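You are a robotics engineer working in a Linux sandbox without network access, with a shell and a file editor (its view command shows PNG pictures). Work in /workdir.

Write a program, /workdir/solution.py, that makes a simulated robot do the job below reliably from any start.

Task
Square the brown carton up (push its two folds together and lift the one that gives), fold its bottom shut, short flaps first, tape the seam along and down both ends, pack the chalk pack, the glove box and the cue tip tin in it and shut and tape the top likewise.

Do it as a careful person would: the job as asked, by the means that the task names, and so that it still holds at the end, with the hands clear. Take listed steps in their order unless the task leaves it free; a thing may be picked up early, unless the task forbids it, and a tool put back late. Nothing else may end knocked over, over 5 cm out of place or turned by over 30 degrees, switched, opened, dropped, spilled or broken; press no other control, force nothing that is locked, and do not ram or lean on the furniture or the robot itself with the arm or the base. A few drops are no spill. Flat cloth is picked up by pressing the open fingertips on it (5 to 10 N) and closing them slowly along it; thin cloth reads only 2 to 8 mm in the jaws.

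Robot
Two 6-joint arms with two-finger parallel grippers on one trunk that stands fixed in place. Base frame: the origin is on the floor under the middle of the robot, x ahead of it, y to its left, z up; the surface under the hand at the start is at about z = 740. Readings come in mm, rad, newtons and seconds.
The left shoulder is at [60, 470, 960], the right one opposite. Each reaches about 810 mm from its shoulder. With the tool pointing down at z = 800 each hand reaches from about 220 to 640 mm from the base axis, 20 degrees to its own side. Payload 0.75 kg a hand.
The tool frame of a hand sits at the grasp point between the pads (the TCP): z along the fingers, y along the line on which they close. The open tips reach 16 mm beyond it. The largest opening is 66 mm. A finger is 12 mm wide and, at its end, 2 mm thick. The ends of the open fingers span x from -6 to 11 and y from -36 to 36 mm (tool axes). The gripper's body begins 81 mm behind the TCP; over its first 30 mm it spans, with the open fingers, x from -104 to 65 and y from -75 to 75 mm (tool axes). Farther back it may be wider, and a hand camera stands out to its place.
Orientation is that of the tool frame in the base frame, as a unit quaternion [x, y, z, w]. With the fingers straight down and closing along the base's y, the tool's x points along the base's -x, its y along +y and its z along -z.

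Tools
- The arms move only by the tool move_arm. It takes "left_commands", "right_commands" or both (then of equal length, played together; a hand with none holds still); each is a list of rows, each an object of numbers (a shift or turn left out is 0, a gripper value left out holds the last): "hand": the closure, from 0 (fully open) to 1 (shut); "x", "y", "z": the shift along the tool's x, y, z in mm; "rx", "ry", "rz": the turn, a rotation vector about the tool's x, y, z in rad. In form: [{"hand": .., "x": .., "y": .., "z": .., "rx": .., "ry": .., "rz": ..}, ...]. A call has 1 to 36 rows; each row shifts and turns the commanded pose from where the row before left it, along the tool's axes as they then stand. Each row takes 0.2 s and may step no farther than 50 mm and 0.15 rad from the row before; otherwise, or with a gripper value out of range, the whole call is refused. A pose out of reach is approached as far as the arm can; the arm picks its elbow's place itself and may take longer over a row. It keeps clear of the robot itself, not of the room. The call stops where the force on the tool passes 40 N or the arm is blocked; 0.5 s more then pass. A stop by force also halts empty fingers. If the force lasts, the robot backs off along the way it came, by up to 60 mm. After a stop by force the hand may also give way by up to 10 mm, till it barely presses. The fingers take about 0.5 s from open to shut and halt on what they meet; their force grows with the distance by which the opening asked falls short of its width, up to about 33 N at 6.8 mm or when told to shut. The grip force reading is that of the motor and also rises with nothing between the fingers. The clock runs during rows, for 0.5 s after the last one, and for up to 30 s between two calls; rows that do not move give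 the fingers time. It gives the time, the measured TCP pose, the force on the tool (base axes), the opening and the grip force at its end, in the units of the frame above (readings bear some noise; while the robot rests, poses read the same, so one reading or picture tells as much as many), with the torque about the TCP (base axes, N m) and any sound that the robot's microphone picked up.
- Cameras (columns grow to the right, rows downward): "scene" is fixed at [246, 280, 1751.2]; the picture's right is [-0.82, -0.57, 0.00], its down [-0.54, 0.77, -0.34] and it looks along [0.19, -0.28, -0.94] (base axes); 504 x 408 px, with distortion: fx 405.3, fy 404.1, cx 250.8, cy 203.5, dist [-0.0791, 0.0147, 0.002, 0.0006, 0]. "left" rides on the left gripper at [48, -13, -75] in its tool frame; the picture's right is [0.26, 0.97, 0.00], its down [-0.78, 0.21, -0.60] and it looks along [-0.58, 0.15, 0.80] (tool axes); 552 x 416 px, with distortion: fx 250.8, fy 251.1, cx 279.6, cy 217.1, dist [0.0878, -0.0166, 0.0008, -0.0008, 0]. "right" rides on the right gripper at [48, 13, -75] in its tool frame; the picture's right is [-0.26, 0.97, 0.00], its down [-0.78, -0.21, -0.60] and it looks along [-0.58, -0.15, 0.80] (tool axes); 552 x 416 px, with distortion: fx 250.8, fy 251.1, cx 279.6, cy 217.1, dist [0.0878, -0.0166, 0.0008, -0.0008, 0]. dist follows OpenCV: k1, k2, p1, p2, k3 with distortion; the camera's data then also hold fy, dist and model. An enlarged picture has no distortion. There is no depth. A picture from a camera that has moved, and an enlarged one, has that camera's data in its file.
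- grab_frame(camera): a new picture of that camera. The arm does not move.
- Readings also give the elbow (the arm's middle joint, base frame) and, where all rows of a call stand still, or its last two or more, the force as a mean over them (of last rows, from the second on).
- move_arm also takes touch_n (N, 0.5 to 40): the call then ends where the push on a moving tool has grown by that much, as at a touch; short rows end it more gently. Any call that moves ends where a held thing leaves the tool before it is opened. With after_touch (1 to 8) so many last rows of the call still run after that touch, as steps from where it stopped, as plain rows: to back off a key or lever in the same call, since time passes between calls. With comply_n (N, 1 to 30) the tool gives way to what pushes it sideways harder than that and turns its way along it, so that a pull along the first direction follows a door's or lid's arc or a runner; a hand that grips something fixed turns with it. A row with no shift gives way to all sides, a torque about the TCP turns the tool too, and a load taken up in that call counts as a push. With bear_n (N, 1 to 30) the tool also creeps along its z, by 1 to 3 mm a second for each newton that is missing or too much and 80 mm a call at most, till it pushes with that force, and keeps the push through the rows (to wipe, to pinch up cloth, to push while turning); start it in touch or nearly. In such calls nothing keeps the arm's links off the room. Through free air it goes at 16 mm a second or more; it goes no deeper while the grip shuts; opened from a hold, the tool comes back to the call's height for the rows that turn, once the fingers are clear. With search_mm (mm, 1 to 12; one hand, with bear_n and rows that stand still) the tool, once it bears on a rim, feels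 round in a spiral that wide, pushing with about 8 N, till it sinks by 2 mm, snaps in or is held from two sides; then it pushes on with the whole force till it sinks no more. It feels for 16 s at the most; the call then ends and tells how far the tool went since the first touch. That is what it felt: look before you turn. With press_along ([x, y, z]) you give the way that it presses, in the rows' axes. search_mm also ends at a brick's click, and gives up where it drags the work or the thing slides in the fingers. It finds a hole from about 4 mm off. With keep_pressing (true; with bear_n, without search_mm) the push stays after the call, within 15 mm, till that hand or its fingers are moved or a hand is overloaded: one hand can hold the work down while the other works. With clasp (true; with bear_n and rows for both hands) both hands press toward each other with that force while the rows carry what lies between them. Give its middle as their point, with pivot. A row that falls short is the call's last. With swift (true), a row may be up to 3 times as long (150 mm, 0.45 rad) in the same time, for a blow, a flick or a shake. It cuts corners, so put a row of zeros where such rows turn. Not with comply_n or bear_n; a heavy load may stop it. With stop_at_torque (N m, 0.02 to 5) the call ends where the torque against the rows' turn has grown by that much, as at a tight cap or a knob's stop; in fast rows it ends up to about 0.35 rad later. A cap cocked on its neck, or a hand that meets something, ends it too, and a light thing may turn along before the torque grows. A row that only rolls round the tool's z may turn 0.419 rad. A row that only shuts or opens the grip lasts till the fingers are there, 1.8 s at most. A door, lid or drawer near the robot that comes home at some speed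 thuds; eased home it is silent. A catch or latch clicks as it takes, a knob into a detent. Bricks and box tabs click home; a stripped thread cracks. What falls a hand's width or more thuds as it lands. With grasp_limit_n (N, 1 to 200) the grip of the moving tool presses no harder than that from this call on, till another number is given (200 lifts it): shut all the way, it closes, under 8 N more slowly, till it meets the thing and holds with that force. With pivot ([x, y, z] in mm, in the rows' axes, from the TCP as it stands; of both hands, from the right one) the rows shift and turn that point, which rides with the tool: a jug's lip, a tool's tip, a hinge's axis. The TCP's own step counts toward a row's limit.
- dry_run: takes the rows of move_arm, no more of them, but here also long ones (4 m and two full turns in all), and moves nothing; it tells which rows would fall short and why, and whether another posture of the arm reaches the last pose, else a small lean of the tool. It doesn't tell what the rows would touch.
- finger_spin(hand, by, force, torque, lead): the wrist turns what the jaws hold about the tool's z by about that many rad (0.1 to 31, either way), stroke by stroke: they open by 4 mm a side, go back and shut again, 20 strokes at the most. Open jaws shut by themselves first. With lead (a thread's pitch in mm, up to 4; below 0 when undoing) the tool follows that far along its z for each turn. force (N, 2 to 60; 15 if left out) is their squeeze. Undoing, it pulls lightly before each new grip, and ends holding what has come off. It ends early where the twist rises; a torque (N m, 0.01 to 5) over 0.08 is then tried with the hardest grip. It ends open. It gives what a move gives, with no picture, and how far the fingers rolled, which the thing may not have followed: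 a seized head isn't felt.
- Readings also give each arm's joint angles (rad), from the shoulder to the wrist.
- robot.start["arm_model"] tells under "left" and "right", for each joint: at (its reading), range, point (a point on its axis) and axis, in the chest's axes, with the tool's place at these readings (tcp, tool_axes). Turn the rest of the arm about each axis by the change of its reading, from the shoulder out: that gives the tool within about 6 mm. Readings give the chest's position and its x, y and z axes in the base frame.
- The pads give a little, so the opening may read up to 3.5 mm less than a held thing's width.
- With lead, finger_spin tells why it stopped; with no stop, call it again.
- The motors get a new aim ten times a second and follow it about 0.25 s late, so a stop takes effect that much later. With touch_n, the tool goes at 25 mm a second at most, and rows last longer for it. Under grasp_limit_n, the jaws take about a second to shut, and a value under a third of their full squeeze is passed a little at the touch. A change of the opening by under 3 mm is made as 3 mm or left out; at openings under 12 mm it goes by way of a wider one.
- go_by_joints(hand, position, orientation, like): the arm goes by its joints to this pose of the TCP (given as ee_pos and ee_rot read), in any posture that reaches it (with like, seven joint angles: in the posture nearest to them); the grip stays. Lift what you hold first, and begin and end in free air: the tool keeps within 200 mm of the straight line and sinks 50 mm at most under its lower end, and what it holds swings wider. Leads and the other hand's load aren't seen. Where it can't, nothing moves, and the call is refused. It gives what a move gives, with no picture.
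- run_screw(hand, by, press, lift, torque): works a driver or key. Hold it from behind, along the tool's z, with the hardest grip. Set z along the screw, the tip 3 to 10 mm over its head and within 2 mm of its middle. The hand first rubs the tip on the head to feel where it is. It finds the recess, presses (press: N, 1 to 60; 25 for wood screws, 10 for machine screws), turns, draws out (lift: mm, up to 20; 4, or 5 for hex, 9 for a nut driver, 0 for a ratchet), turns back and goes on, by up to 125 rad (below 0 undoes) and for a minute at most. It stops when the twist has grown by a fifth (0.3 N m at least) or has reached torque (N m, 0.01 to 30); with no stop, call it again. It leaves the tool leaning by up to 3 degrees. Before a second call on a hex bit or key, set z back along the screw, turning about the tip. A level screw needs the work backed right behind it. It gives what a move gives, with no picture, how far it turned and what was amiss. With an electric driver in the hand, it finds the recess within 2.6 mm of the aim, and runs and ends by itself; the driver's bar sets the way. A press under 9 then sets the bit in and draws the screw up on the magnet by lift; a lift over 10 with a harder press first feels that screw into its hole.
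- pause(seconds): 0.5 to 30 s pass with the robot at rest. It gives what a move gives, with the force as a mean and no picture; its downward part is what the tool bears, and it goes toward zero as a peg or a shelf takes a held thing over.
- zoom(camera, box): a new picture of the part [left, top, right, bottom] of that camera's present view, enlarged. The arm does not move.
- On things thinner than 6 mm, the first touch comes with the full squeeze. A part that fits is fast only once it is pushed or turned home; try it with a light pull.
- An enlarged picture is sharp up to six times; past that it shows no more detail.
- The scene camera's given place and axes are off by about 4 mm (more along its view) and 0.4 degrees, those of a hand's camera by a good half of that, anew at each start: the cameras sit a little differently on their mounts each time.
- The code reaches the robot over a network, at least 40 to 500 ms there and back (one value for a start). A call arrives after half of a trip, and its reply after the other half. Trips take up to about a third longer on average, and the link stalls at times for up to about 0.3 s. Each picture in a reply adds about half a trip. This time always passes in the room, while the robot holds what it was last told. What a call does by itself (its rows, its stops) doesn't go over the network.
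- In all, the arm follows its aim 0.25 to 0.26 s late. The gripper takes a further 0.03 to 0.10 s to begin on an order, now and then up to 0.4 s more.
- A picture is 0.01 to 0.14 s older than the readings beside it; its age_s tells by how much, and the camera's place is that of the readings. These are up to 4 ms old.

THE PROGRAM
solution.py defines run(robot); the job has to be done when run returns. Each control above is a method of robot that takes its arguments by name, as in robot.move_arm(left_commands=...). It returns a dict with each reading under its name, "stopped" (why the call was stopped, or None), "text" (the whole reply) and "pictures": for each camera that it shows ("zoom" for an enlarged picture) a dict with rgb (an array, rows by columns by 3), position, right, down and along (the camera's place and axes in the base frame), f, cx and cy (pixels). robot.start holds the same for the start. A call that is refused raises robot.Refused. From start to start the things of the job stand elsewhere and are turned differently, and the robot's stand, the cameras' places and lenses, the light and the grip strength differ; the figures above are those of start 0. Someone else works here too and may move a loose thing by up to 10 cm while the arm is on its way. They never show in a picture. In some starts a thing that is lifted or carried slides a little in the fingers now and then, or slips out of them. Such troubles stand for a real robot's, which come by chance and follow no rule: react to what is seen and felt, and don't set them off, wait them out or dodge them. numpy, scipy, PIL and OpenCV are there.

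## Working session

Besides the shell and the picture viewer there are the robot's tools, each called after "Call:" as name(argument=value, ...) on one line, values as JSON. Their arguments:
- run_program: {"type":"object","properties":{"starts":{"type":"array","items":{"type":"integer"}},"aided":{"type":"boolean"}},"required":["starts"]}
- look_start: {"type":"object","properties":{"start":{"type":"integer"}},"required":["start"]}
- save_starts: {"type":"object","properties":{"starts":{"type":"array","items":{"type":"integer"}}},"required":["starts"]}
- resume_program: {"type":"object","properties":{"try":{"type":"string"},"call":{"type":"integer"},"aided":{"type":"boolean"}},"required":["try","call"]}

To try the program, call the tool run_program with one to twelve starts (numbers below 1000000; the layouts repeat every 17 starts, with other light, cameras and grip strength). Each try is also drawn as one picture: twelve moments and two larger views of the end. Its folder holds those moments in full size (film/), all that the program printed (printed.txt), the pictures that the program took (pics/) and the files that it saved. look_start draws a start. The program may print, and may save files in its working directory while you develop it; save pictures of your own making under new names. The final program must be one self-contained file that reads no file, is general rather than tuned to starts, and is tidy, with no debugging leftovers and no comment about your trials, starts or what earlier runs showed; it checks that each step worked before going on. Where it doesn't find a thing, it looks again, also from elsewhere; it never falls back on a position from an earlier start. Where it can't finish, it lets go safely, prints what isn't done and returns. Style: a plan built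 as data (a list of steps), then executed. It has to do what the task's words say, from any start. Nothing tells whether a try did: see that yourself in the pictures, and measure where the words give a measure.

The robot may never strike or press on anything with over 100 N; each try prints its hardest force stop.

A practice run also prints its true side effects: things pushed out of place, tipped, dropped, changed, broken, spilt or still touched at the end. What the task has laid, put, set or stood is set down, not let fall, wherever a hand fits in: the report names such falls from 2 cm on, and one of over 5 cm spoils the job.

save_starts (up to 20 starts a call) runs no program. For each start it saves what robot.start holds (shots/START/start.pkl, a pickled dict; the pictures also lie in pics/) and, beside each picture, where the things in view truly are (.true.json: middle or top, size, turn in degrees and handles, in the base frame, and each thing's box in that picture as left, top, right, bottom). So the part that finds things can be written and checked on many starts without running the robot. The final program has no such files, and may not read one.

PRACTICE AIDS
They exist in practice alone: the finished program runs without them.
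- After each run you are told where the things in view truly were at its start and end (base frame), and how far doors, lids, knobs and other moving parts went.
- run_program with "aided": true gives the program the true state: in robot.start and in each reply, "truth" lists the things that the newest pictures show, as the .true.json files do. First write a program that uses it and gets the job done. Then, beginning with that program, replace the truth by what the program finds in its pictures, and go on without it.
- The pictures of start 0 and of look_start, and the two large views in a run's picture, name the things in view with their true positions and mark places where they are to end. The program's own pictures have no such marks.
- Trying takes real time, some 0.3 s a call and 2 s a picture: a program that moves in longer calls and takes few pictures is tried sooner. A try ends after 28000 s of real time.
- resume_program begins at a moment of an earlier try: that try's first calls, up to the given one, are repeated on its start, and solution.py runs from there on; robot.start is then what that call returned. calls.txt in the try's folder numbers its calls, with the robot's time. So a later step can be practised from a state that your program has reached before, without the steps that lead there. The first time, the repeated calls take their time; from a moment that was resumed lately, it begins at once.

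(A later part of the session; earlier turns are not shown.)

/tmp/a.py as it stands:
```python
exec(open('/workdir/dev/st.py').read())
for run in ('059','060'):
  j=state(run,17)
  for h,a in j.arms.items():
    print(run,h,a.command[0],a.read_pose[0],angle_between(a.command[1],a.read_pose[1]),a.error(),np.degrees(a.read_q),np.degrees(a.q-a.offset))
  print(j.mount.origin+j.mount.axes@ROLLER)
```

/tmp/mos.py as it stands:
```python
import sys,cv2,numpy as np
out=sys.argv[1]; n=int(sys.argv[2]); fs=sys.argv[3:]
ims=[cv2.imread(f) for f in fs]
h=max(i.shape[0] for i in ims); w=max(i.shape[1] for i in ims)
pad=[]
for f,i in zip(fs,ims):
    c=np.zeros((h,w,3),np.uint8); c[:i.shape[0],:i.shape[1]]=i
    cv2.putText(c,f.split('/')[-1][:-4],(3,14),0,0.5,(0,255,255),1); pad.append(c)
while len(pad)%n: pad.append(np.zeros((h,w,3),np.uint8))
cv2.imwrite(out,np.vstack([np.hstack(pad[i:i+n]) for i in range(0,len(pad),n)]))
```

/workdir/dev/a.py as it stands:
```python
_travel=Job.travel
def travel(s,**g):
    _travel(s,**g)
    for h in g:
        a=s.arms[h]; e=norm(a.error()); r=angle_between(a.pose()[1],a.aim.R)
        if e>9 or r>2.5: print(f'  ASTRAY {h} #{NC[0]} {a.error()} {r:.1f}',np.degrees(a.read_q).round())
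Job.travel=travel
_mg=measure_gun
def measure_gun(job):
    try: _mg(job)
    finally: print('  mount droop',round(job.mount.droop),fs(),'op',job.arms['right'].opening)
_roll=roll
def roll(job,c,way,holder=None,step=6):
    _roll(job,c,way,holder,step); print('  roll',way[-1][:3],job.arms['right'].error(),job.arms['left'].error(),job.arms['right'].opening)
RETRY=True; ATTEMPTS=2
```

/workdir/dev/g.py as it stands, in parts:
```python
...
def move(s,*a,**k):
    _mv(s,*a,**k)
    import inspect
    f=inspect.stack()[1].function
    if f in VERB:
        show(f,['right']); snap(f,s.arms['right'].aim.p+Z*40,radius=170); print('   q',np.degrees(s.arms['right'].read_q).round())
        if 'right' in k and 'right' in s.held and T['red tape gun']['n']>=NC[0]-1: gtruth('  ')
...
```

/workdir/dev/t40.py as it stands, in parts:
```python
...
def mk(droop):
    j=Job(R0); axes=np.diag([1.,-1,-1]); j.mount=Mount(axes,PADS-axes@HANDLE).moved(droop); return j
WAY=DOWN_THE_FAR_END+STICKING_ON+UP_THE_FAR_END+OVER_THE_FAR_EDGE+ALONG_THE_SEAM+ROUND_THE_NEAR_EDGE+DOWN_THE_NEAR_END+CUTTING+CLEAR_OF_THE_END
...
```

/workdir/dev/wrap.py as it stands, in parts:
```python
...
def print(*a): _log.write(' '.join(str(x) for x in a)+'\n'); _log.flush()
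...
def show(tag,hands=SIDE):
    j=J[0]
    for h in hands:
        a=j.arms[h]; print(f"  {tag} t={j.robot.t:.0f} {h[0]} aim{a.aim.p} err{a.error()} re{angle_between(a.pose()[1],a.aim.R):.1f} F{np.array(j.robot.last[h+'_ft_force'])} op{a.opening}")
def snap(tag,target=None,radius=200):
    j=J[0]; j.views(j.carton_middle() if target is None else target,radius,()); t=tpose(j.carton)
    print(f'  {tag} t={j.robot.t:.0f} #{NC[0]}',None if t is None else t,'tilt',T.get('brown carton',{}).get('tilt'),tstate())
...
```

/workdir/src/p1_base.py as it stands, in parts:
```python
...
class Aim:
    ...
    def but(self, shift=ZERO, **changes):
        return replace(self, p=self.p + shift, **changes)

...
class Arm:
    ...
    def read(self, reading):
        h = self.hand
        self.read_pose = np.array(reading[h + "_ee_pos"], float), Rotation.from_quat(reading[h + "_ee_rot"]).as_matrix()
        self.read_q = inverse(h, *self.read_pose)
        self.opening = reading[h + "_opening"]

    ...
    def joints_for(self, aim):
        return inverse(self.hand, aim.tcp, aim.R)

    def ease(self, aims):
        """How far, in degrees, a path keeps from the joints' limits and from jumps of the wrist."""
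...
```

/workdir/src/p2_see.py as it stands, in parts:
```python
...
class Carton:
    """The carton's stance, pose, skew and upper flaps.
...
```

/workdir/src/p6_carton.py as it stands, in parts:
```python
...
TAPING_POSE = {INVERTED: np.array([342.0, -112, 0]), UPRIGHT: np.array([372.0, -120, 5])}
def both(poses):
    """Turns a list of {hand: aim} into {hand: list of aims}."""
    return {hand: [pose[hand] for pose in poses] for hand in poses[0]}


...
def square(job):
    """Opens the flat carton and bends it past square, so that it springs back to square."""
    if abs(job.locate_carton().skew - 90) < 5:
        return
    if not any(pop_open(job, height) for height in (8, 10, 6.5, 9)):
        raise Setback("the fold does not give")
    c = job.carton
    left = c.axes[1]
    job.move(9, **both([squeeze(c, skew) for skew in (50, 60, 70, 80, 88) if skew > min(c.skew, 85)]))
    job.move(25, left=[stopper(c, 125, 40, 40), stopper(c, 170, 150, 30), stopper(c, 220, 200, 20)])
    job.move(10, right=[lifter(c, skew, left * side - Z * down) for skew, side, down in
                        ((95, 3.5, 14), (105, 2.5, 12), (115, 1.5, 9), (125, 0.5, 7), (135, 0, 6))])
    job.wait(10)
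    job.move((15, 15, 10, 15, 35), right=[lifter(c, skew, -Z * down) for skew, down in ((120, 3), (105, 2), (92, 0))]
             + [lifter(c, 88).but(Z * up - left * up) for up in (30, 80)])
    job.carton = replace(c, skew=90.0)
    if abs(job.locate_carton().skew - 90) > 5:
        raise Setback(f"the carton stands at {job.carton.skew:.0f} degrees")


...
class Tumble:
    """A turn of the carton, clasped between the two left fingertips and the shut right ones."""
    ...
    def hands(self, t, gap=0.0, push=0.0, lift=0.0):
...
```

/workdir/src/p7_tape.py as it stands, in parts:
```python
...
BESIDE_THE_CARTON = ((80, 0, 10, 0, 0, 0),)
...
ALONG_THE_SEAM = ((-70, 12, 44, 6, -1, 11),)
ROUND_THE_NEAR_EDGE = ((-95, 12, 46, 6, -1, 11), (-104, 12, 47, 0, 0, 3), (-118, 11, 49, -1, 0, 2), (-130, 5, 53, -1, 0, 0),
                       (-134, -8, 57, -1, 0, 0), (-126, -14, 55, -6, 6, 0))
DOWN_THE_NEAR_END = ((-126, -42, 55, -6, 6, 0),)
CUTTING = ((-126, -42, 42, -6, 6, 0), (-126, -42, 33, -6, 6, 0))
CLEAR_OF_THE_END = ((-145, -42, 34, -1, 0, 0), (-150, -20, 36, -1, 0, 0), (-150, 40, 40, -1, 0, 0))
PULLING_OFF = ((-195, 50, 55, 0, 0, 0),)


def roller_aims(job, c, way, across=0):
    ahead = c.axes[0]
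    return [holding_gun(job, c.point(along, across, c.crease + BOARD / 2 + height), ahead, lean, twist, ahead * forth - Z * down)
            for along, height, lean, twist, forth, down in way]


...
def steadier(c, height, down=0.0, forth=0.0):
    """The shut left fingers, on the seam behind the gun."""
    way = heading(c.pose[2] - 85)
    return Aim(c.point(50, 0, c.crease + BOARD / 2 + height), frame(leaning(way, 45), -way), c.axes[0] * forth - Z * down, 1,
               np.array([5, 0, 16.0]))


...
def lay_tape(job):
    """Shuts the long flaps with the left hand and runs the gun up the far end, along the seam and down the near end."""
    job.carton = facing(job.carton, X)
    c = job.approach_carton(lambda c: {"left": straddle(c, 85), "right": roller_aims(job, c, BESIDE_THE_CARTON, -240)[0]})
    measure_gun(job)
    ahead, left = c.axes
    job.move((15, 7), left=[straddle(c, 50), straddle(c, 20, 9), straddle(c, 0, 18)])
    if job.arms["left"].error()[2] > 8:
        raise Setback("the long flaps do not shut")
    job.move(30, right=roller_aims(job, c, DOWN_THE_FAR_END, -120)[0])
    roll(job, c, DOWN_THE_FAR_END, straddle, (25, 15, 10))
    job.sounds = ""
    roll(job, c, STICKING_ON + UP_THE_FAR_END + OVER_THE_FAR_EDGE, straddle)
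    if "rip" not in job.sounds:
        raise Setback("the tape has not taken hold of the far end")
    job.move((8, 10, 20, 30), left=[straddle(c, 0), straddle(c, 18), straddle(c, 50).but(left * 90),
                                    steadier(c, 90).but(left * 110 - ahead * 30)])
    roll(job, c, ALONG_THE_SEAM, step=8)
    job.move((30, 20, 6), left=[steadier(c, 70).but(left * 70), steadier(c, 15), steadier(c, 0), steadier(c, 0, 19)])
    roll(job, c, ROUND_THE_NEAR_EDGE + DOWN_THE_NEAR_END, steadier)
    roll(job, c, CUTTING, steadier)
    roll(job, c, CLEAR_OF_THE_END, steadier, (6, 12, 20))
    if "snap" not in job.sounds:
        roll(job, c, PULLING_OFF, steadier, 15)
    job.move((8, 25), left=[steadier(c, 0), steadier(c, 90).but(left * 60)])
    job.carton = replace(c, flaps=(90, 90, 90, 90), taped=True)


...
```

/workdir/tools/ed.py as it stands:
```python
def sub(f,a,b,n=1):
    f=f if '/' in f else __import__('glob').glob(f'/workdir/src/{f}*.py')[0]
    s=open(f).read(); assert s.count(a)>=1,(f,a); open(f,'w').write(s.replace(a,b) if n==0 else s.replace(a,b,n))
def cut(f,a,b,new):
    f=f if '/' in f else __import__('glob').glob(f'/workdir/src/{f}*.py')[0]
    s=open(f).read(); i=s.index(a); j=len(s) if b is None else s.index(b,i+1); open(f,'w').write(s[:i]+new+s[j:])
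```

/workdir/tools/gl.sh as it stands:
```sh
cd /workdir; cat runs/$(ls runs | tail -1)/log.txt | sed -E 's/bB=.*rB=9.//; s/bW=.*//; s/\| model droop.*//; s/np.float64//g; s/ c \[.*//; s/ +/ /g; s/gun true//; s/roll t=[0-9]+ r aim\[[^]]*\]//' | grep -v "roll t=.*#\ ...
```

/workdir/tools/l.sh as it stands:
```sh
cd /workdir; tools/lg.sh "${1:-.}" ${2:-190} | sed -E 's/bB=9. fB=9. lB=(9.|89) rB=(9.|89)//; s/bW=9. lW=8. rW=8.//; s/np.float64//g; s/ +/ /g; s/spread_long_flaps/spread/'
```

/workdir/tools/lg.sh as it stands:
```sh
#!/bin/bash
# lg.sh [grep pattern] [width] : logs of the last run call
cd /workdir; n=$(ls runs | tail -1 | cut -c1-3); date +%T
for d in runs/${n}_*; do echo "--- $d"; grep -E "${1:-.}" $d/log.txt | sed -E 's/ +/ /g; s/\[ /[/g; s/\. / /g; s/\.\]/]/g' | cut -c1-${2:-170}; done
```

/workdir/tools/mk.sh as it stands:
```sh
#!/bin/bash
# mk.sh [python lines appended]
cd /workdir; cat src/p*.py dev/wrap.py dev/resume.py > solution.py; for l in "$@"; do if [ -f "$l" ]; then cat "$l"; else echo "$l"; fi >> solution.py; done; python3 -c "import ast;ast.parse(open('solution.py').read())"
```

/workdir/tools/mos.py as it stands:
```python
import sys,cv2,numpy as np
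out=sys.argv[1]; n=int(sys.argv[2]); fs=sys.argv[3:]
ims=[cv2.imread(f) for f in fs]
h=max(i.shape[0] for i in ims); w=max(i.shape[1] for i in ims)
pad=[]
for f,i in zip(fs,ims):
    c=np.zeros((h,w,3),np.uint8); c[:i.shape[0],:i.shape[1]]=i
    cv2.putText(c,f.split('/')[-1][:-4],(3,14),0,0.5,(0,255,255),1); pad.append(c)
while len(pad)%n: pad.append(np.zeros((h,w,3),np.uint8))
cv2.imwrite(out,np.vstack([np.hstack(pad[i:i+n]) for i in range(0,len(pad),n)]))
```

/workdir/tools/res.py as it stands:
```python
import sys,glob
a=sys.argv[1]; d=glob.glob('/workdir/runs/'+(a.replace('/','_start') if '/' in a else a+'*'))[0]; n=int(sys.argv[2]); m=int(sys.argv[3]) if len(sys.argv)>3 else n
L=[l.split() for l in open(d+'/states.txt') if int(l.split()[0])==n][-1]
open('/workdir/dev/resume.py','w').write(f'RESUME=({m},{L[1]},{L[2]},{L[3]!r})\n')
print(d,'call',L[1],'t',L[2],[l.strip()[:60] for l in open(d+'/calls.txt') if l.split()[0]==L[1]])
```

View /tmp/m.png

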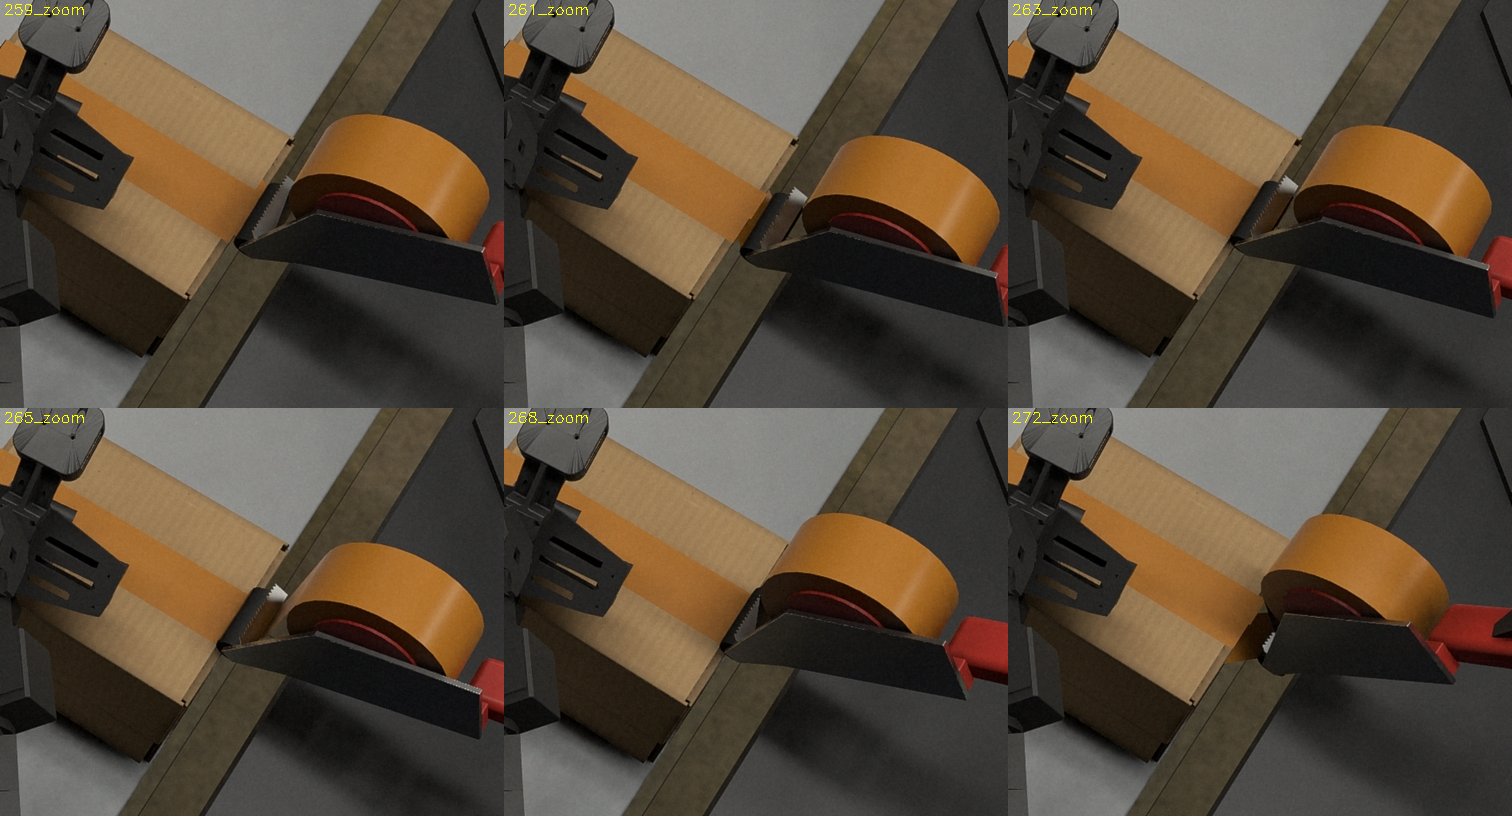

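```bash
cd /workdir; cat runs/070_start1/log.txt | sed -E 's/bB=9. fB=9. lB=(9.|89) rB=(9.|89)//; s/np.float64//g; s/ +/ /g; s/\[ /[/g; s/\. / /g' | grep -v "roll\|SOUND.*rip" | cut -c1-190; grep -E "^(21[3-9]|22[0-8]) " runs/070_start1/calls.txt | tr '\n' ';'
```

```text
== 0 learn how the arms and cameras are misread t=0 #0
 carton #4 [391.2 -36.4 -2.3 2 0 0 0 0 ] n347 s1.00 d2.9 err [7.2 -0.4 0.7] bW=178
 carton #81 [391.3 -36.4 -2.3 2 0 0 0 0 ] n347 s1.00 d2.9 err [7.3 -0.4 0.7] bW=178 lW=2
 trims 37 res 0.19 err [-3.5 -0.2 0.3] [0.7 -0 0.2 -2 1.1 2.2] [0.9 0.5 -0.4 -2.4 1.4 -0.9]
== 1 clear the work area t=134 #81
 cue tip tin #84 [407.8 334.6 0 ] n90 s0.99 d1.6 err [-3.2 0.6 -0 ] 
 glove box #84 [423.6 230.6 71.2] n117 s0.94 d1.6 err [-3.4 -0.4 -0.8] 
 chalk pack #84 [552.5 270.5 20 ] n88 s1.00 d1.8 err [-3.5 -0.5 0 ] 
== 2 square the carton up t=139 #84
 carton #88 [381.8 -38.5 -2.8 2 0 0 0 0 ] n467 s1.00 d0.7 err [-2.2 -2.5 0.2] bW=178 lW=2 rW=2
 carton #92 [380.6 -36.6 -2.8 2 0 0 0 0 ] n172 s0.99 d1.1 err [-3.4 -0.6 0.2] bW=178 lW=2 rW=2
 carton #106 [376.8 -61.8 -2.3 92 0 0 0 0 ] n305 s0.95 d0.8 err [-3.2 0.2 -0.3] bW=88 lW=92 rW=92
== 3 stand it bottom up t=189 #106
 carton #109 [376.9 -62 -2.2 91.9 0 0 0 0 ] n308 s0.94 d0.8 err [-3.1 -0 -0.2] bW=88 lW=92 rW=92
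 carton #113 [377.3 -60.6 -2.1 91.3 0 0 0 0 ] n96 s0.82 d1.3 err [-2.7 1.4 -0.1] bW=88 lW=92 rW=92
 carton #120 [411.8 -28.5 88.9 90.8 0.8 0.3 -0.6 -0.1] n419 s0.99 d1.2 err [-2.9 -1.1 -0.1] bW=91 lW=89 rW=89
== 4 fold the bottom's short flaps t=214 #120
 carton #123 [412 -28.7 88.9 90.8 0.9 -0.2 -0.7 0 ] n416 s1.00 d1.2 err [-2.8 -1.4 -0.1] bW=91 lW=89 rW=89
 carton #127 [411.2 -29.7 89 91.3 0.4 -1.2 84 1.3] n142 s0.95 d0.7 err [-3.5 -2.3 0 ] bW=91 lW=89 rW=89
 carton #134 [407.2 -27.5 88.4 90.5 2 84 -1.3 87 ] n406 s1.00 d1.3 err [-1.5 -2.2 -0.6] lB=90 rB=89 bW=91 lW=89 rW=89
== 5 fold the bottom's long flaps t=242 #134
 carton #137 [407.3 -27.4 88.4 90.5 2 84 -1.5 87.1] n405 s1.00 d1.3 err [-1.5 -2.1 -0.6] lB=90 rB=89 bW=91 lW=89 rW=89
 carton #141 [406 -28.4 88.8 91.1 1.7 87 -1.4 87 ] n281 s0.98 d0.9 err [-2.8 -3.1 -0.2] lB=90 rB=89 ft=2 bW=91 lW=89 rW=89
 carton #150 [342.2 -110.9 0.1 91.2 1 85.3 -2.1 87.1] n269 s0.98 d1.3 err [-4.8 -1.2 0.1] fB=-2 lB=90 rB=89 bW=91 lW=89 rW=89
 carton #154 [342.5 -111.7 -0.1 90.9 0.9 85.5 -2.1 89.5] n133 s0.98 d0.9 err [-4.5 -1.9 -0.1] fB=-2 lB=90 rB=89 ft=1 bW=91 lW=89 rW=89
 carton #161 [341.2 -109 -0.3 91.7 52.5 88 51.2 88 ] n199 s0.96 d1.4 err [-5.8 0.8 -0.3] bB=51 fB=53 lB=90 rB=89 bt=1 bW=92 lW=88 rW=88
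== 6 tape the bottom t=294 #161
 carton #164 [341.3 -109.8 -0.2 91.8 50.8 88 51.3 88 ] n206 s0.99 d1.4 err [-5.7 -0.1 -0.2] bB=51 fB=53 lB=90 rB=89 bt=1 bW=92 lW=88 rW=88
 tape gun #167 [421 -438.6 -12.5] n198 s0.76 d1.6 err [-2 -0.6 -0.5] 
 tape gun #170 [419.7 -439 -12.7] n199 s0.69 d1.1 err [-3.3 -1 -0.7] 
 carton #177 [341.7 -109.2 0.1 92.2 49 87.9 51.7 88 ] n139 s0.95 d0.8 err [-5.3 0.6 0.1] bB=51 fB=53 lB=90 rB=89 bt=1 ft=1 bW=92 lW=88 rW=88
 mount droop 78 n5 s1.00 d1.5 op 21.8
 SOUND heard 369.0 snap
== 7 put the tape gun back t=375 #189
 tape gun #197 [429.1 -435.5 -12.6] n227 s0.79 d1.6 err [-1.9 -1.5 0.4] 
== 8 check the bottom's tape t=397 #197
 carton #201 [339 -103.1 0.8 92 90 90 90 90 ] n194 s0.92 d1.6 err [-6.3 0.6 -0.2] bW=92 lW=88 rW=88
== 9 stand it on its bottom t=410 #213
 carton #217 [339.3 -102.5 0.7 92 90 90 90 90 ] n207 s0.92 d1.5 err [-6 1.3 -0.3] bW=92 lW=88 rW=88
 carton #221 [338.6 -103.1 0.5 91.6 90 90 90 90 ] n84 s0.88 d1.0 err [-6.7 0.6 -0.5] ft=2 bW=92 lW=88 rW=88
 SOUND heard 433.0 thud
 carton #228 [369.5 -16.1 -0.3 87.5 0.9 0.3 1 1.4] n252 s0.97 d1.3 err [-0.5 0.7 -0.3] fB=90 lB=90 bW=92 lW=88 rW=88
== 10 spread the top's long flaps t=441 #228
 carton #232 [370.5 -16.9 -0.3 87.7 1 0.5 1 4.8] n279 s0.89 d1.2 err [0.5 -0.1 -0.3] fB=90 lB=90 bW=92 lW=88 rW=88
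 carton #236 [369.5 -15.6 -0.5 87.4 -0.5 -0 -8.3 -0 ] n181 s0.85 d1.5 err [-0.5 1.2 -0.5] bW=92 lW=88 rW=88
 carton #245 [397.6 -15.4 -0.7 87.6 0.7 0.7 0.8 0.3] n287 s0.99 d1.3 err [-0.4 0.3 -0.7] fB=90 lB=90 bW=92 lW=88 rW=88
 carton #249 [396.4 -14.8 -1.2 86.9 0.4 0.4 2.2 -3 ] n69 s0.86 d1.4 err [-1.6 1 -1.2] bW=92 lW=88 rW=88
 carton #256 [397.5 -12.2 -0.9 87.6 -22 0.7 -20 1.1] n337 s0.99 d1.2 err [0.9 -0.4 0.1] fB=90 lB=90 bt=-22 ft=-22 bW=92 lW=88 rW=88
Setback while trying to spread the top's long flaps: a long flap does not stay spread
 carton #259 [397.7 -12.1 -0.8 87.6 -21.8 0.8 -20 1.1] n342 s0.99 d1.2 err [1.1 -0.4 0.2] fB=90 lB=90 bt=-22 ft=-22 bW=92 lW=88 rW=88
 carton #263 [396.4 -13 -0.5 87.9 7.2 0.5 -20.9 48 ] n88 s0.90 d0.8 err [-0.3 -1.2 0.5] bt=-22 ft=-22 bW=92 lW=88 rW=88
 carton #270 [396.2 -7.8 -1.7 87.6 -24 0.9 -21.1 3 ] n331 s0.99 d1.3 err [0.9 -0.1 0.3] fB=90 lB=90 bt=-25 ft=-22 bW=92 lW=88 rW=88
== 11 pack the chalk pack t=519 #270
 carton #273 [396.4 -7.6 -1.8 87.6 -24.2 0.9 -21 0.9] n338 s0.99 d1.2 err [1.1 0.1 0.2] fB=90 lB=90 bt=-25 ft=-22 bW=92 lW=88 rW=88
 cue tip tin #276 [408.1 335.1 0 ] n89 s0.99 d1.6 err [-2.9 1.1 -0 ] 
 glove box #276 [423 240.6 69.3] n125 s0.96 d1.5 err [-3 0.6 -0.7] 
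 chalk pack #276 [552.7 270.7 20.1] n87 s1.00 d1.8 err [-3.3 -0.3 0.1] 
 chalk pack #279 [551.3 270.7 20.4] n79 s1.00 d1.0 err [-4.7 -0.3 0.4] 
 carton #285 [396.5 -6.8 -2 87.7 -25.3 0.1 -19.7 2.8] n169 s0.99 d1.8 err [1.2 0.9 0 ] bt=-25 ft=-22 bW=92 lW=88 rW=88 ch[1 -19 945.]
== 12 pack the glove box t=558 #291
 carton #295 [395.1 -7.7 -1.8 87.7 -24.1 0.8 -21 0.9] n330 s0.99 d1.3 err [0.8 -1 0.2] fB=90 lB=90 bt=-25 ft=-22 bW=92 lW=88 rW=88 ch[-25 -16 759.]
 cue tip tin #298 [407.9 334.9 0 ] n89 s0.99 d1.6 err [-3.1 0.9 0 ] 
 glove box #298 [422.8 240.5 69.2] n129 s0.98 d1.6 err [-3.2 0.5 -0.8] 
 glove box #301 [422.8 241 70 ] n127 s1.00 d1.1 err [-3.2 1 0 ] 
 carton #307 [395.8 -6.5 -2 87.8 -25.5 0.2 -19.5 0.5] n168 s0.98 d1.8 err [1.4 0.3 0 ] bt=-25 ft=-22 bW=92 lW=88 rW=88 gl[2 -20 948.] ch[-24 -16 759.]
== 13 pack the cue tip tin t=608 #317
 carton #321 [396 -5.4 -2.7 87.6 -24.3 0.7 -20.7 0.9] n335 s0.98 d1.3 err [-0.3 -0.7 -0.7] fB=90 lB=90 bt=-25 ft=-22 bW=92 lW=88 rW=88 gl[-19 -17 762.] ch[-82 -14 760.]
 cue tip tin #324 [407.8 335 0 ] n88 s0.98 d1.6 err [-3.2 1 -0 ] 
 cue tip tin #327 [407.2 334.2 -0 ] n80 s0.91 d0.8 err [-3.8 0.2 -0 ] 
 carton #333 [396.6 -4.1 -2.9 87.7 -25.4 0.1 -19.7 0.7] n177 s0.97 d1.7 err [0.3 0.6 -0.9] bt=-25 ft=-22 bW=92 lW=88 rW=88 cu[2 -33 943.] gl[-19 -20 762.] ch[-82 -18 760.]
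== 14 fold the top's short flaps t=649 #339
 carton #343 [396.2 -5.2 -2.7 87.7 -24.1 0.8 -21 0.8] n336 s0.99 d1.2 err [1.2 -0.6 0.3] fB=90 lB=90 bt=-25 ft=-22 bW=92 lW=88 rW=88 cu[51 -30 759.] gl[-25 -19 762.] ch[-82 -18 760.]
 carton #347 [395.6 -6.3 -2.6 87.5 -23.6 0.6 -21.3 0 ] n224 s1.00 d1.4 err [0.6 -1.7 0.4] bt=-25 ft=-22 bW=92 lW=88 rW=88 cu[51 -30 759.] gl[-25 -19 762.] ch[-82 -18 760.]
 carton #356 [408.6 -30.9 -89.7 87.6 -23.4 0.3 -20.4 0.6] n312 s0.98 d1.2 err [-2.7 -3.6 -0.7] lB=90 rB=90 bt=-24 ft=-22 bW=92 lW=88 rW=88 cu[49 -29 759.] gl[-27 -18 762.] ch[-85 -18 760.]
 carton #360 [407.2 -31.3 90.5 88 -20.2 -0.1 -21.6 0.4] n137 s0.93 d0.5 err [-4.1 -3.9 -0.5] bt=-24 ft=-22 bW=92 lW=88 rW=88 cu[-48 28 759.] gl[28 16 762.] ch[86 16 760.]
 carton #367 [402.5 -31.3 89 87.5 -20.1 87 -23.1 87 ] n353 s0.99 d1.1 err [-2.8 -3.7 -0 ] lB=90 rB=90 bt=-24 ft=-22 lt=89 rt=90 bW=92 lW=88 rW=88 cu[-48 35 759.] gl[28 21 762.] ch[85 20 760.
== 15 fold the top's long flaps t=697 #367
 carton #370 [402.4 -31.3 89 87.6 -20.1 87 -23 87 ] n353 s0.99 d1.2 err [-2.9 -3.7 0 ] lB=90 rB=90 bt=-24 ft=-22 lt=89 rt=90 bW=92 lW=88 rW=88 cu[-48 28 759.] gl[28 16 762.] ch[85 16 760.]
 carton #374 [402.8 -30.5 89.1 87.6 -22 87 -23.2 87 ] n260 s0.96 d0.9 err [-2.5 -2.9 0.1] bt=-24 ft=-22 lt=89 rt=90 bW=92 lW=88 rW=88 cu[-48 28 759.] gl[28 16 762.] ch[85 16 760.]
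 carton #383 [370.4 -110.2 5.3 87.9 -21.1 87 -20.7 84 ] n277 s0.98 d1.2 err [-6 0.3 0.3] bB=90 fB=90 rB=90 bt=-22 ft=-22 lt=89 rt=89 bW=92 lW=88 rW=88 cu[-48 40 759.] gl[29 29 762.] ch[86 28
 carton #387 [368.8 -111.1 5.2 87.5 -22.9 87 -19.7 84 ] n121 s0.96 d0.8 err [-7.5 -0.5 0.2] bB=90 fB=90 lB=90 bt=-22 ft=-22 lt=89 rt=89 bW=92 lW=88 rW=88 cu[-47 31 759.] gl[29 19 762.] ch[87
 carton #394 [370.4 -109.8 4.9 87.5 52.7 88 52.1 88 ] n245 s0.98 d1.3 err [-4.9 0.7 -0.1] bt=53 ft=51 lt=89 rt=90 bW=92 lW=88 rW=88 cu[-47 31 759.] gl[29 19 762.] ch[87 17 760.]
== 16 tape the top t=751 #394
 carton #397 [370.3 -109.6 4.9 87.5 52.8 88 52.1 88 ] n242 s0.98 d1.3 err [-5 0.9 -0.1] bB=90 fB=90 lB=90 bt=53 ft=51 lt=89 rt=90 bW=92 lW=88 rW=88 cu[-47 30 759.] gl[29 18 762.] ch[86 18 76
 tape gun #400 [429.6 -434.6 -12.9] n196 s0.70 d1.6 err [-1.4 -0.6 0.1] 
 tape gun #403 [428.3 -435.7 -12.9] n204 s0.69 d1.1 err [-2.7 -1.7 0.1] 
 carton #410 [369.4 -111.1 5 87.6 50.7 88 51.6 88 ] n128 s0.94 d0.8 err [-5.9 -0.5 0 ] bB=90 fB=90 lB=90 bt=53 ft=51 lt=89 rt=90 bW=92 lW=88 rW=88 cu[-47 30 759.] gl[29 18 762.] ch[86 17 760
 mount droop 76 n26 s0.87 d5.1 op 21.8
 SOUND heard 824.9 snap
== 17 put the tape gun back t=831 #422
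 tape gun #430 [443.7 -431.1 -12.6] n234 s0.76 d1.7 err [-1.3 -1.1 0.4] 
== 18 check the top's tape t=853 #430
 carton #434 [368.4 -105.6 5.1 87.8 90 90 90 90 ] n295 s0.94 d1.3 err [-5.9 1 0.1] bB=90 fB=90 lB=90 bt=90 ft=90 lt=90 rt=90 bW=92 lW=88 rW=88 cu[-49 34 759.] gl[28 22 762.] ch[85 22 760.]
== 19 take the hands clear t=862 #438
== end t=867 #439
213 411.2 s grab_frame;214 414.9 s move_arm;215 415.2 s zoom;216 415.6 s grab_frame;217 416.0 s grab_frame;218 422.6 s move_arm;219 422.9 s zoom;220 423.3 s grab_frame;221 423.8 s grab_frame;222 426.8 s move_arm;223 433.0 s move_arm;224 436.4 s move_arm;225 441.0 s move_arm;226 441.3 s zoom;227 441.7 s grab_frame;228 442.1 s grab_frame;
```

```bash
cd /workdir; for s in 0 1 2; do echo "start $s"; grep -E "^==|lW=" runs/070_start$s/log.txt | sed -E 's/^== ([0-9]+).*/\n[\1]/; s/.*lW=([0-9]+).*/\1/' | tr '\n' ' ' | cut -c1-300; echo; done; grep -n "lW" runs/066*/log.txt | sed -E 's/.*lW=([0-9]+).*/\1/' | tr '\n' ' '; cat runs/070_start0/log.txt runs/070_start2/log.txt | sed -E 's/bB=9. fB=9. lB=(9.|89) rB=(9.|89)//; s/np.float64//g; s/ +/ /g; s/\[ /[/g; s/\. / /g' | grep -v "roll\|SOUND.*rip" | grep -A22 "== 2" | cut -c1-150
```

```text
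start 0
 [0] 2  [1]  [2] 2 2 92  [3] 92 92 91  [4] 91 91 90  [5] 90 90 90 90 89  [6] 89 89  [7]  [8] 89 89 89 89 89 89 89 89 

start 1
 [0] 2  [1]  [2] 2 2 92  [3] 92 92 89  [4] 89 89 89  [5] 89 89 89 89 88  [6] 88 88  [7]  [8] 88  [9] 88 88 88  [10] 88 88 88 88 88 88 88 88  [11] 88 88  [12] 88 88  [13] 88 88  [14] 88 88 88 88 88  [15] 88 88 88 88 88  [16] 88 88  [17]  [18] 88  [19] == end t=867 #439 

start 2
 [0] 2  [1]  [2] 2 2 92  [3] 92 92 88  [4] 88 88 89  [5] 89 89 89 89 88  [6] 88 88  [7]  [8] 

87 87 87 87 87 87 == 2 square the carton up t=183 #110
 carton #114 [452.7 -28.3 -0.9 2 0 0 0 0 ] n358 s1.00 d0.7 err [-0.3 1.7 0.1] bW=178 lW=2 rW=2
 carton #118 [450.7 -27.8 -0.8 2 0 0 0 0 ] n166 s0.97 d1.1 err [-2.3 2.2 0.2] bW=178 lW=2 rW=2
 carton #132 [448.3 -55.2 -0.4 92 0 0 0 0 ] n289 s0.97 d1.1 err [0.3 2.8 0.6] bW=88 lW=92 rW=92
== 3 stand it bottom up t=232 #132
 carton #135 [448.1 -55.2 -0.4 92 0 0 0 0 ] n290 s0.97 d1.1 err [0.1 2.8 0.6] bW=88 lW=92 rW=92
 carton #139 [446.6 -56.1 -0.2 92.3 0 0 0 0 ] n107 s0.93 d0.9 err [-1.4 1.9 0.8] bW=88 lW=92 rW=92
 carton #146 [413 -27.2 88.9 88.8 -0.5 0.4 -0 -0.3] n368 s0.92 d1.2 err [-0.7 4.1 -0.1] bW=89 lW=91 rW=91
== 4 fold the bottom's short flaps t=255 #146
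 carton #149 [413.3 -26.8 89 88.7 -0.3 0.4 -0.3 -0.3] n367 s0.93 d1.2 err [-0.4 4.5 -0 ] bW=89 lW=91 rW=91
 carton #153 [411.6 -26.7 89 88.9 -1 0.4 1 -1 ] n200 s0.95 d0.7 err [-2.1 4.7 0 ] bW=89 lW=91 rW=91
 carton #160 [407.6 -24.3 88.5 89.6 0.7 84.1 -0.8 84 ] n369 s0.90 d1.3 err [-1.1 4.4 0.5] lB=90 rB=90 bW=90 lW=90 rW=90
== 5 fold the bottom's long flaps t=282 #160
 carton #163 [407.6 -24.2 88.6 89.6 0.6 87 -1 83.9] n371 s0.91 d1.4 err [-1.1 4.5 0.6] lB=90 rB=90 bW=90 lW=90 rW=90
 carton #167 [409.2 -26 89.1 90.6 0.5 87 -2.1 89.6] n266 s0.94 d0.9 err [0.5 2.7 1.1] lB=90 rB=90 ft=2 bW=90 lW=90 rW=90
 carton #176 [340.4 -112.2 0.1 90.2 0.2 86.7 -1.2 5.8] n305 s0.94 d1.2 err [-2.6 -0.4 0.1] fB=-1 lB=89 rB=89 bW=90 lW=90 rW=90
 carton #180 [339.7 -111.2 0.1 90.5 0.2 86.8 -1.8 3.7] n148 s0.96 d0.9 err [-3.3 0.6 0.1] fB=-1 lB=89 rB=89 ft=1 bW=90 lW=90 rW=90
 carton #187 [340.5 -111.6 0.3 90.4 51.6 88 49.4 88 ] n237 s0.98 d1.3 err [-2.5 1.1 0.3] bB=53 fB=53 lB=89 rB=90 bW=91 lW=89 rW=89
== 6 tape the bottom t=333 #187
 carton #190 [340.5 -111.5 0.3 90.3 51.6 88 49.3 88 ] n238 s0.99 d1.3 err [-2.5 1.3 0.3] bB=53 fB=53 lB=89 rB=90 bW=91 lW=89 rW=89
 tape gun #193 [444.2 -496.9 13.9] n232 s0.84 d1.6 err [0.2 4.1 0.9] 
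 tape gun #196 [444.1 -498.9 13.9] n218 s0.79 d1.0 err [0.1 2.1 0.9] 
 carton #204 [340.6 -111.7 0.1 90.3 51.2 87.9 51.4 88.1] n149 s0.99 d0.8 err [-2.4 1.1 0.1] bB=53 fB=53 lB=89 rB=90 ft=1 bW=91 lW=89 rW=89
--
== 2 square the carton up t=136 #96
 carton #100 [440.9 -89.9 4.8 2 0 0 0 0 ] n379 s0.99 d0.7 err [2.9 -2.9 -0.2] bW=178 lW=2 rW=2
 carton #104 [438.6 -87.8 4.9 2 0 0 0 0 ] n94 s1.00 d1.2 err [0.6 -0.8 -0.1] bW=178 lW=2 rW=2
 carton #118 [444.3 -120.5 5.7 91.9 0 0 0 0 ] n372 s0.97 d0.9 err [0.3 -1.5 -0.3] bW=88 lW=92 rW=92
== 3 stand it bottom up t=180 #118
 carton #122 [444.2 -120.2 5.7 91.9 0 0 0 0 ] n377 s0.99 d0.9 err [0.2 -1.2 -0.3] bW=88 lW=92 rW=92
 carton #126 [444.8 -120.5 5.5 92.7 0 0 0 0 ] n79 s0.96 d0.8 err [0.8 -1.5 -0.5] bW=88 lW=92 rW=92
 carton #133 [412.6 -30 90.2 91.6 0.4 -0 0.4 -0.2] n354 s1.00 d1.1 err [-0.2 -2 0.2] bW=92 lW=88 rW=88
== 4 fold the bottom's short flaps t=203 #133
 carton #136 [412.9 -29.8 90.2 91.6 0.7 0.2 0.2 -1 ] n348 s1.00 d1.2 err [0.2 -1.8 0.2] bW=92 lW=88 rW=88
 carton #140 [411.8 -30.2 90.7 92.1 -1 -3.5 3 -0.2] n105 s0.97 d0.9 err [-1 -2.2 0.7] bW=92 lW=88 rW=88
 carton #147 [409.1 -30 89.8 91.2 2 87.1 -1.5 87 ] n360 s0.98 d1.2 err [2.4 -3 -0.2] lB=90 rB=89 bW=91 lW=89 rW=89
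== 5 fold the bottom's long flaps t=226 #147
 carton #150 [409 -29.8 89.8 91.3 2.1 87.1 -1.6 87 ] n365 s0.98 d1.3 err [2.3 -2.8 -0.2] lB=90 rB=89 bW=91 lW=89 rW=89
 carton #154 [407.6 -31 90.2 91.2 1.1 87 -1.1 87 ] n262 s0.97 d0.8 err [0.8 -4 0.2] lB=90 rB=89 ft=2 bW=91 lW=89 rW=89
 carton #163 [338.4 -110.1 -0 91.2 -0.4 78 -1.2 87 ] n257 s0.98 d1.2 err [-1.6 -1.4 -0 ] fB=-2 lB=90 rB=89 bW=91 lW=89 rW=89
 carton #167 [339.2 -111 0.1 91.6 -0 78 -3.1 6 ] n80 s1.00 d1.0 err [-0.8 -2.2 0.1] fB=-2 lB=90 rB=89 bW=91 lW=89 rW=89
 carton #174 [338.8 -109.6 -0.2 91.3 51.6 88 52.7 88 ] n203 s0.99 d1.4 err [-1.2 -0.9 -0.2] bB=52 fB=53 lB=90 rB=89 bW=92 lW=88 rW=88
== 6 tape the bottom t=271 #174
 carton #177 [338.9 -109.5 -0.2 91.3 51.7 88 52.6 88 ] n203 s0.98 d1.4 err [-1.1 -0.8 -0.2] bB=52 fB=53 lB=90 rB=89 bW=92 lW=88 rW=88
 tape gun #180 [584.4 -485.9 26.8] n152 s0.81 d1.6 err [2.4 -0.9 -0.2] 
 tape gun #183 [583 -486.1 26.7] n114 s0.69 d1.0 err [1 -1.1 -0.3] 
 carton #190 [338.9 -109.3 -0.2 91.1 51.1 87.9 52.2 88 ] n141 s0.99 d0.8 err [-1.1 -0.6 -0.2] bB=52 fB=53 lB=90 rB=89 bW=92 lW=88 rW=88
```

```bash
cd /workdir; python3 - <<'E'
exec(open('tools/ed.py').read())
sub('p7',"""(-130, 5, 53, -1, 0, 0),
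                       (-134, -8, 57, -1, 0, 0), (-126, -14, 55, -6, 6, 0))
DOWN_THE_NEAR_END = ((-126, -42, 55, -6, 6, 0),)
CUTTING = ((-126, -42, 42, -6, 6, 0), (-126, -42, 33, -6, 6, 0))
CLEAR_OF_THE_END = ((-145, -42, 34, -1, 0, 0), (-150, -20, 36, -1, 0, 0), (-150, 40, 40, -1, 0, 0))
PULLING_OFF = ((-195, 50, 55, 0, 0, 0),)
""","""(-131, 5, 53, -1, 0, 0),
                       (-136, -8, 56, -1, 0, 0), (-133, -20, 56, 0, 0, 0))
DOWN_THE_NEAR_END = ((-126, -37, 55, -6, 6, 0), (-126, -44, 55, -6, 6, 0))
CUTTING = ((-126, -44, 42, -6, 6, 0), (-126, -44, 33, -6, 6, 0))
CLEAR_OF_THE_END = ((-145, -42, 34, -1, 0, 0), (-150, -20, 36, -1, 0, 0), (-155, 30, 40, -1, 0, 0))
PULLING_OFF = ((-195, 50, 55, 0, 0, 0),)
""")
sub('p7',"""    job.move((8, 25), left=[steadier(c, 0), steadier(c, 90).but(left * 60)])
    job.carton =""","""    job.move(30, right=roller_aims(job, c, CLEAR_OF_THE_END[-1:], -140) + roller_aims(job, c, BESIDE_THE_CARTON, -240))
    job.move((8, 25), left=[steadier(c, 0), steadier(c, 90).but(left * 60)])
    job.carton =""")
sub('p6',"(125, 0.5, 7), (135, 0, 6))","(125, 0.5, 7), (137, 0, 6))")
E
cat > dev/t44.py <<'E'
exec(open('/workdir/dev/t40.py').read().split("if __name__")[0])
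for st in TAPING_POSE:
  for d in ((0,0,0),(12,-12,5),(-12,-12,5),(12,-12,-5),(-12,12,-5)):
    c=Carton(st,TAPING_POSE[st]+d)
    for j in (mk(68),mk(86)):
        p=roller_aims(j,c,PULLING_OFF)+roller_aims(j,c,CLEAR_OF_THE_END[-1:],-140)+roller_aims(j,c,BESIDE_THE_CARTON,-240)
        print(round(j.arms['right'].ease(p)),round(j.arms['right'].ease(roller_aims(j,c,WAY))),p[1].tcp,np.degrees(j.arms['right'].joints_for(p[1])),end=' | ')
    print()
E
python3 dev/t44.py
cat > dev/tm.py <<'E'
def perform(self, job, push):
    job.move((25, 8, 8), **both([self.hands(0, 22), self.hands(0), self.hands(0, push=push)])); show('clasp'); snap('t0',radius=220)
    ts=np.linspace(0, 1, int(abs(self.angle) / 7) + 2)
    for part in np.array_split(ts,6):
        job.move(20, **both([self.hands(t, push=push, lift=12) for t in part])); show(f'{part[-1]:.2f}'); snap('t',radius=220); print('   ',T['brown carton'].get('centre'),T['brown carton'].get('yaw'))
    job.move((5, 8, 10, 35), **both([self.hands(1, push=push, lift=-2), self.hands(1, lift=-2), self.hands(1, 25), self.hands(1, 70, lift=60)]))
Tumble.perform=perform
RETRY=False
E
python3 tools/res.py 070/1 9; tools/mk.sh dev/a.py dev/tm.py "LAST=9"
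```

```text
22 36 [  66. -256. 1146.] [130. -34. 115. -46. 102.  23.] | 11 14 [  65. -253. 1147.] [122. -22. 105. -40. 112.  20.] | 
15 35 [  91. -292. 1146.] [132. -44. 121. -47. 103.  17.] | 14 11 [  90. -288. 1147.] [122. -32. 112. -41. 111.  14.] | 
13 35 [  67. -292. 1146.] [139. -41. 119. -47. 107.  24.] | 12 22 [  66. -288. 1147.] [128. -30. 111. -40. 114.  20.] | 
23 37 [  66. -244. 1146.] [127. -29. 113. -46. 102.  26.] | 9 17 [  66. -240. 1147.] [119. -18. 102. -39. 113.  22.] | 
24 36 [  42. -220. 1146.] [128. -23. 108. -46. 102.  28.] | 6 16 [  42. -216. 1147.] [121. -12.  96. -39. 114.  24.] | 
17 34 [ 109. -288. 1072.] [124. -48. 137. -46.  89.  20.] | 26 29 [ 108. -284. 1073.] [117. -34. 128. -40.  98.  19.] | 
1 31 [ 137. -322. 1072.] [119. -61. 141. -44.  89.   7.] | 23 27 [ 136. -319. 1073.] [114. -46. 134. -41.  97.   9.] | 
-1 32 [ 113. -322. 1072.] [135. -58. 140. -46.  98.  20.] | 23 34 [ 112. -319. 1073.] [123. -43. 133. -40. 102.  17.] | 
20 34 [ 108. -276. 1072.] [122. -43. 134. -46.  89.  25.] | 24 31 [ 107. -273. 1073.] [115. -30. 125. -39.  98.  22.] | 
23 35 [  84. -252. 1072.] [124. -36. 131. -46.  88.  29.] | 22 31 [  83. -249. 1073.] [117. -23. 120. -38.  99.  25.] | 
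/workdir/runs/070_start1 call 213 t 410.1 ['213 411.2 s grab_frame']
```

Call:
resume_program(try="070_start1", call=213, aided=true)

```text
start 1: the program ran to its end; ended at 450 s after 28 calls; force stops 0; side effects: none; picture: runs/072_start1/film.png
truly, at the start (base frame, mm): brown carton middle [384.0, -36.0, 742.0], turned -93.0 degrees; chalk pack middle [556.0, 271.0, 753.0], turned -160.0 degrees; brown carton inside top [340.0, -34.0, 818.0], turned -93.0 degrees; glove box middle [427.0, 231.0, 756.0], turned -108.0 degrees; cue tip tin middle [411.0, 334.0, 752.0], turned -95.0 degrees; brown carton front bottom flap middle [296.0, -32.0, 742.0], turned to 0.0 degrees (shut 90.0, open 0.0); brown carton left bottom flap middle [301.0, 3.0, 748.0], turned to 0.0 degrees (shut 90.0, open 0.0); brown carton left wall middle [386.0, -1.0, 748.0], turned to 2.0 degrees (shut 90.0, open 0.0); brown carton back bottom flap middle [289.0, -182.0, 751.0], turned to 0.0 degrees (shut 90.0, open 0.0); brown carton back wall middle [378.0, -186.0, 751.0], turned to 178.0 degrees (shut 90.0, open 0.0); brown carton left top flap middle [471.0, -5.0, 748.0], turned to 0.0 degrees (shut 90.0, open 0.0); brown carton front top flap middle [473.0, -40.0, 742.0], turned to 0.0 degrees (shut 90.0, open 0.0); brown carton back top flap middle [467.0, -190.0, 751.0], turned to 0.0 degrees (shut 90.0, open 0.0); red tape gun middle [423.0, -438.0, 769.0], turned -12.0 degrees
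truly, at the end (base frame, mm): brown carton middle [375.0, 59.0, 792.0], turned 0.0 degrees; chalk pack middle [556.0, 271.0, 753.0], turned -160.0 degrees; brown carton inside top [374.0, -17.0, 748.0], turned 0.0 degrees; glove box middle [426.0, 240.0, 756.0], turned -110.0 degrees; cue tip tin middle [411.0, 334.0, 752.0], turned -95.0 degrees; brown carton front top flap middle [375.0, 58.0, 881.0], turned to 1.5 degrees (shut 90.0, open 0.0); brown carton back top flap middle [380.0, -93.0, 881.0], turned to 1.4 degrees (shut 90.0, open 0.0); brown carton left top flap middle [265.0, -18.0, 877.0], turned to -0.1 degrees (shut 90.0, open 0.0); brown carton right top flap middle [489.0, -17.0, 877.0], turned to 0.1 degrees (shut 90.0, open 0.0); brown carton left wall middle [266.0, -18.0, 792.0], turned to 87.7 degrees (shut 90.0, open 0.0); brown carton back wall middle [380.0, -94.0, 792.0], turned to 92.3 degrees (shut 90.0, open 0.0); brown carton front bottom flap middle [374.0, 21.0, 742.0], turned to 90.3 degrees (shut 90.0, open 0.0); brown carton left bottom flap middle [304.0, -16.0, 746.0], turned to 90.0 degrees (shut 90.0, open 0.0); brown carton right wall middle [489.0, -17.0, 792.0], turned to 87.7 degrees (shut 90.0, open 0.0); red tape gun middle [431.0, -434.0, 769.0], turned -13.0 degrees
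truly, parts that move: brown carton front bottom flap turns from 90 (shut) to 0 (open) degrees: 0 at the start, -1.6 to 90.3 on the way, 90.3 at the end; brown carton left bottom flap turns from 90 (shut) to 0 (open) degrees: 0 at the start, 0 to 150.5 on the way, 90 at the end; brown carton left wall turns from 90 (shut) to 0 (open) degrees: 2 at the start, 2 to 135 on the way, 87.7 at the end; brown carton back bottom flap turns from 90 (shut) to 0 (open) degrees: 0 at the start, 0 to 90.3 on the way, 90.1 at the end; brown carton back wall turns from 90 (shut) to 0 (open) degrees: 178 at the start, 45 to 178 on the way, 92.3 at the end; brown carton left top flap turns from 90 (shut) to 0 (open) degrees: 0 at the start, -0.1 to 0 on the way, -0.1 at the end; brown carton front top flap turns from 90 (shut) to 0 (open) degrees: 0 at the start, 0 to 4.6 on the way, 1.5 at the end; brown carton back top flap turns from 90 (shut) to 0 (open) degrees: 0 at the start, -1.3 to 2 on the way, 1.4 at the end
```

```bash
cd /workdir; tools/l.sh . 170; p=runs/072_start1/pics; f=$(ls $p/*zoom.png | tail -8 | head -7); python3 tools/mos.py /tmp/m.png 4 $f
```

```text
18:14:07
--- runs/072_start1
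== 9 stand it on its bottom t=411 #214
 carton #218 [339.4 -102.5 0.7 91.9 90 90 90 90 ] n230 s0.92 d1.3 err [-5.9 1.3 -0.3] 
 carton #222 [338.8 -103 0.6 91.6 90 90 90 90 ] n90 s0.87 d1.0 err [-6.6 0.8 -0.4] ft=2 
 clasp t=427 l aim[338.5 -24 871.2] err[5.6 -0 -0.6] re0.5 F[-0.1 13 2.3] op59.2
 clasp t=427 r aim[340.3 -181 871.2] err[3.8 0.1 4.2] re1.2 F[-2.5 -13.8 3.6] op0.0
 t0 t=427 #224 [347.3 -100.7 1 ] tilt 90 ft=2 
 0.15 t=430 l aim[345.6 -11.3 921.2] err[5.1 1.3 -5.3] re1.2 F[0.2 9.2 -4.1] op59.2
 0.15 t=430 r aim[347.2 -168.3 921.2] err[-2.4 1.3 3.8] re1.1 F[-0.9 -10.2 -3.7] op0.0
 t t=430 #226 [355.3 -86.7 1 ] tilt 88 ft=1 
 [354.0, -10.0, 912.0] -179.0
 0.35 t=432 l aim[355.4 4.5 913.9] err[5.3 1.5 0.8] re0.4 F[-3.8 12.3 3.6] op59.2
 0.35 t=432 r aim[356.5 -152.5 913.9] err[-1.5 0.9 2 ] re0.6 F[-4.5 -12 1.8] op0.0
 t t=432 #228 [367.3 -70.7 1 ] tilt 90 ft=1 
 [366.0, 6.0, 911.0] -179.0
 0.54 t=434 l aim[366.7 20.4 870.9] err[0.6 -0.6 -2.3] re0.4 F[-1 10.2 -2.4] op59.2
 0.54 t=434 r aim[367.5 -136.6 870.9] err[2.1 -1.6 -3.5] re1.2 F[0 -12.4 -5.8] op0.0
 t t=434 #230 [371.3 -57.7 -2 ] tilt 89 ft=1 
 [374.0, 19.0, 868.0] -2.0
 0.69 t=436 l aim[377 33.1 872.8] err[-2.8 -2.3 -4.7] re0.9 F[4.1 5.7 -4.8] op59.2
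 0.69 t=436 r aim[377.5 -123.9 872.8] err[4.6 -3.3 0.3] re1.1 F[1.3 -11.3 -4.7] op0.0
 t t=436 #232 [381 -46.8 -0 ] tilt 86 ft=1 
 [381.0, 30.0, 868.0] 0.0
 0.85 t=438 l aim[388.2 45.8 847 ] err[-2.6 -0.4 -5.1] re0.9 F[6.5 5 -4.9] op58.8
 0.85 t=438 r aim[388.5 -111.2 847 ] err[1.1 -1.9 1.2] re1.1 F[4.7 -9.7 -3.4] op0.0
 t t=438 #234 [374 -31.8 -0 ] tilt 90 bt=2 ft=2 
 [374.0, 45.0, 792.0] 0.0
 1.00 t=440 l aim[400 58.5 799.5] err[2.6 1.7 0 ] re0.5 F[1.5 8.6 2.7] op58.8
 1.00 t=440 r aim[400 -98.5 799.5] err[-2 -0.3 3.2] re1.0 F[1.1 -10.5 1.7] op0.0
 t t=440 #236 [374 -17.8 -0 ] tilt 90 bt=1 ft=2 
 [374.0, 59.0, 792.0] 0.0
 carton #241 [373.9 -16.7 -0.5 87.8 1.6 0 2 6 ] n264 s0.92 d1.2 err [-1.1 1 -0.5] fB=90 lB=90 bt=1 ft=2 
== end t=448 #241
```

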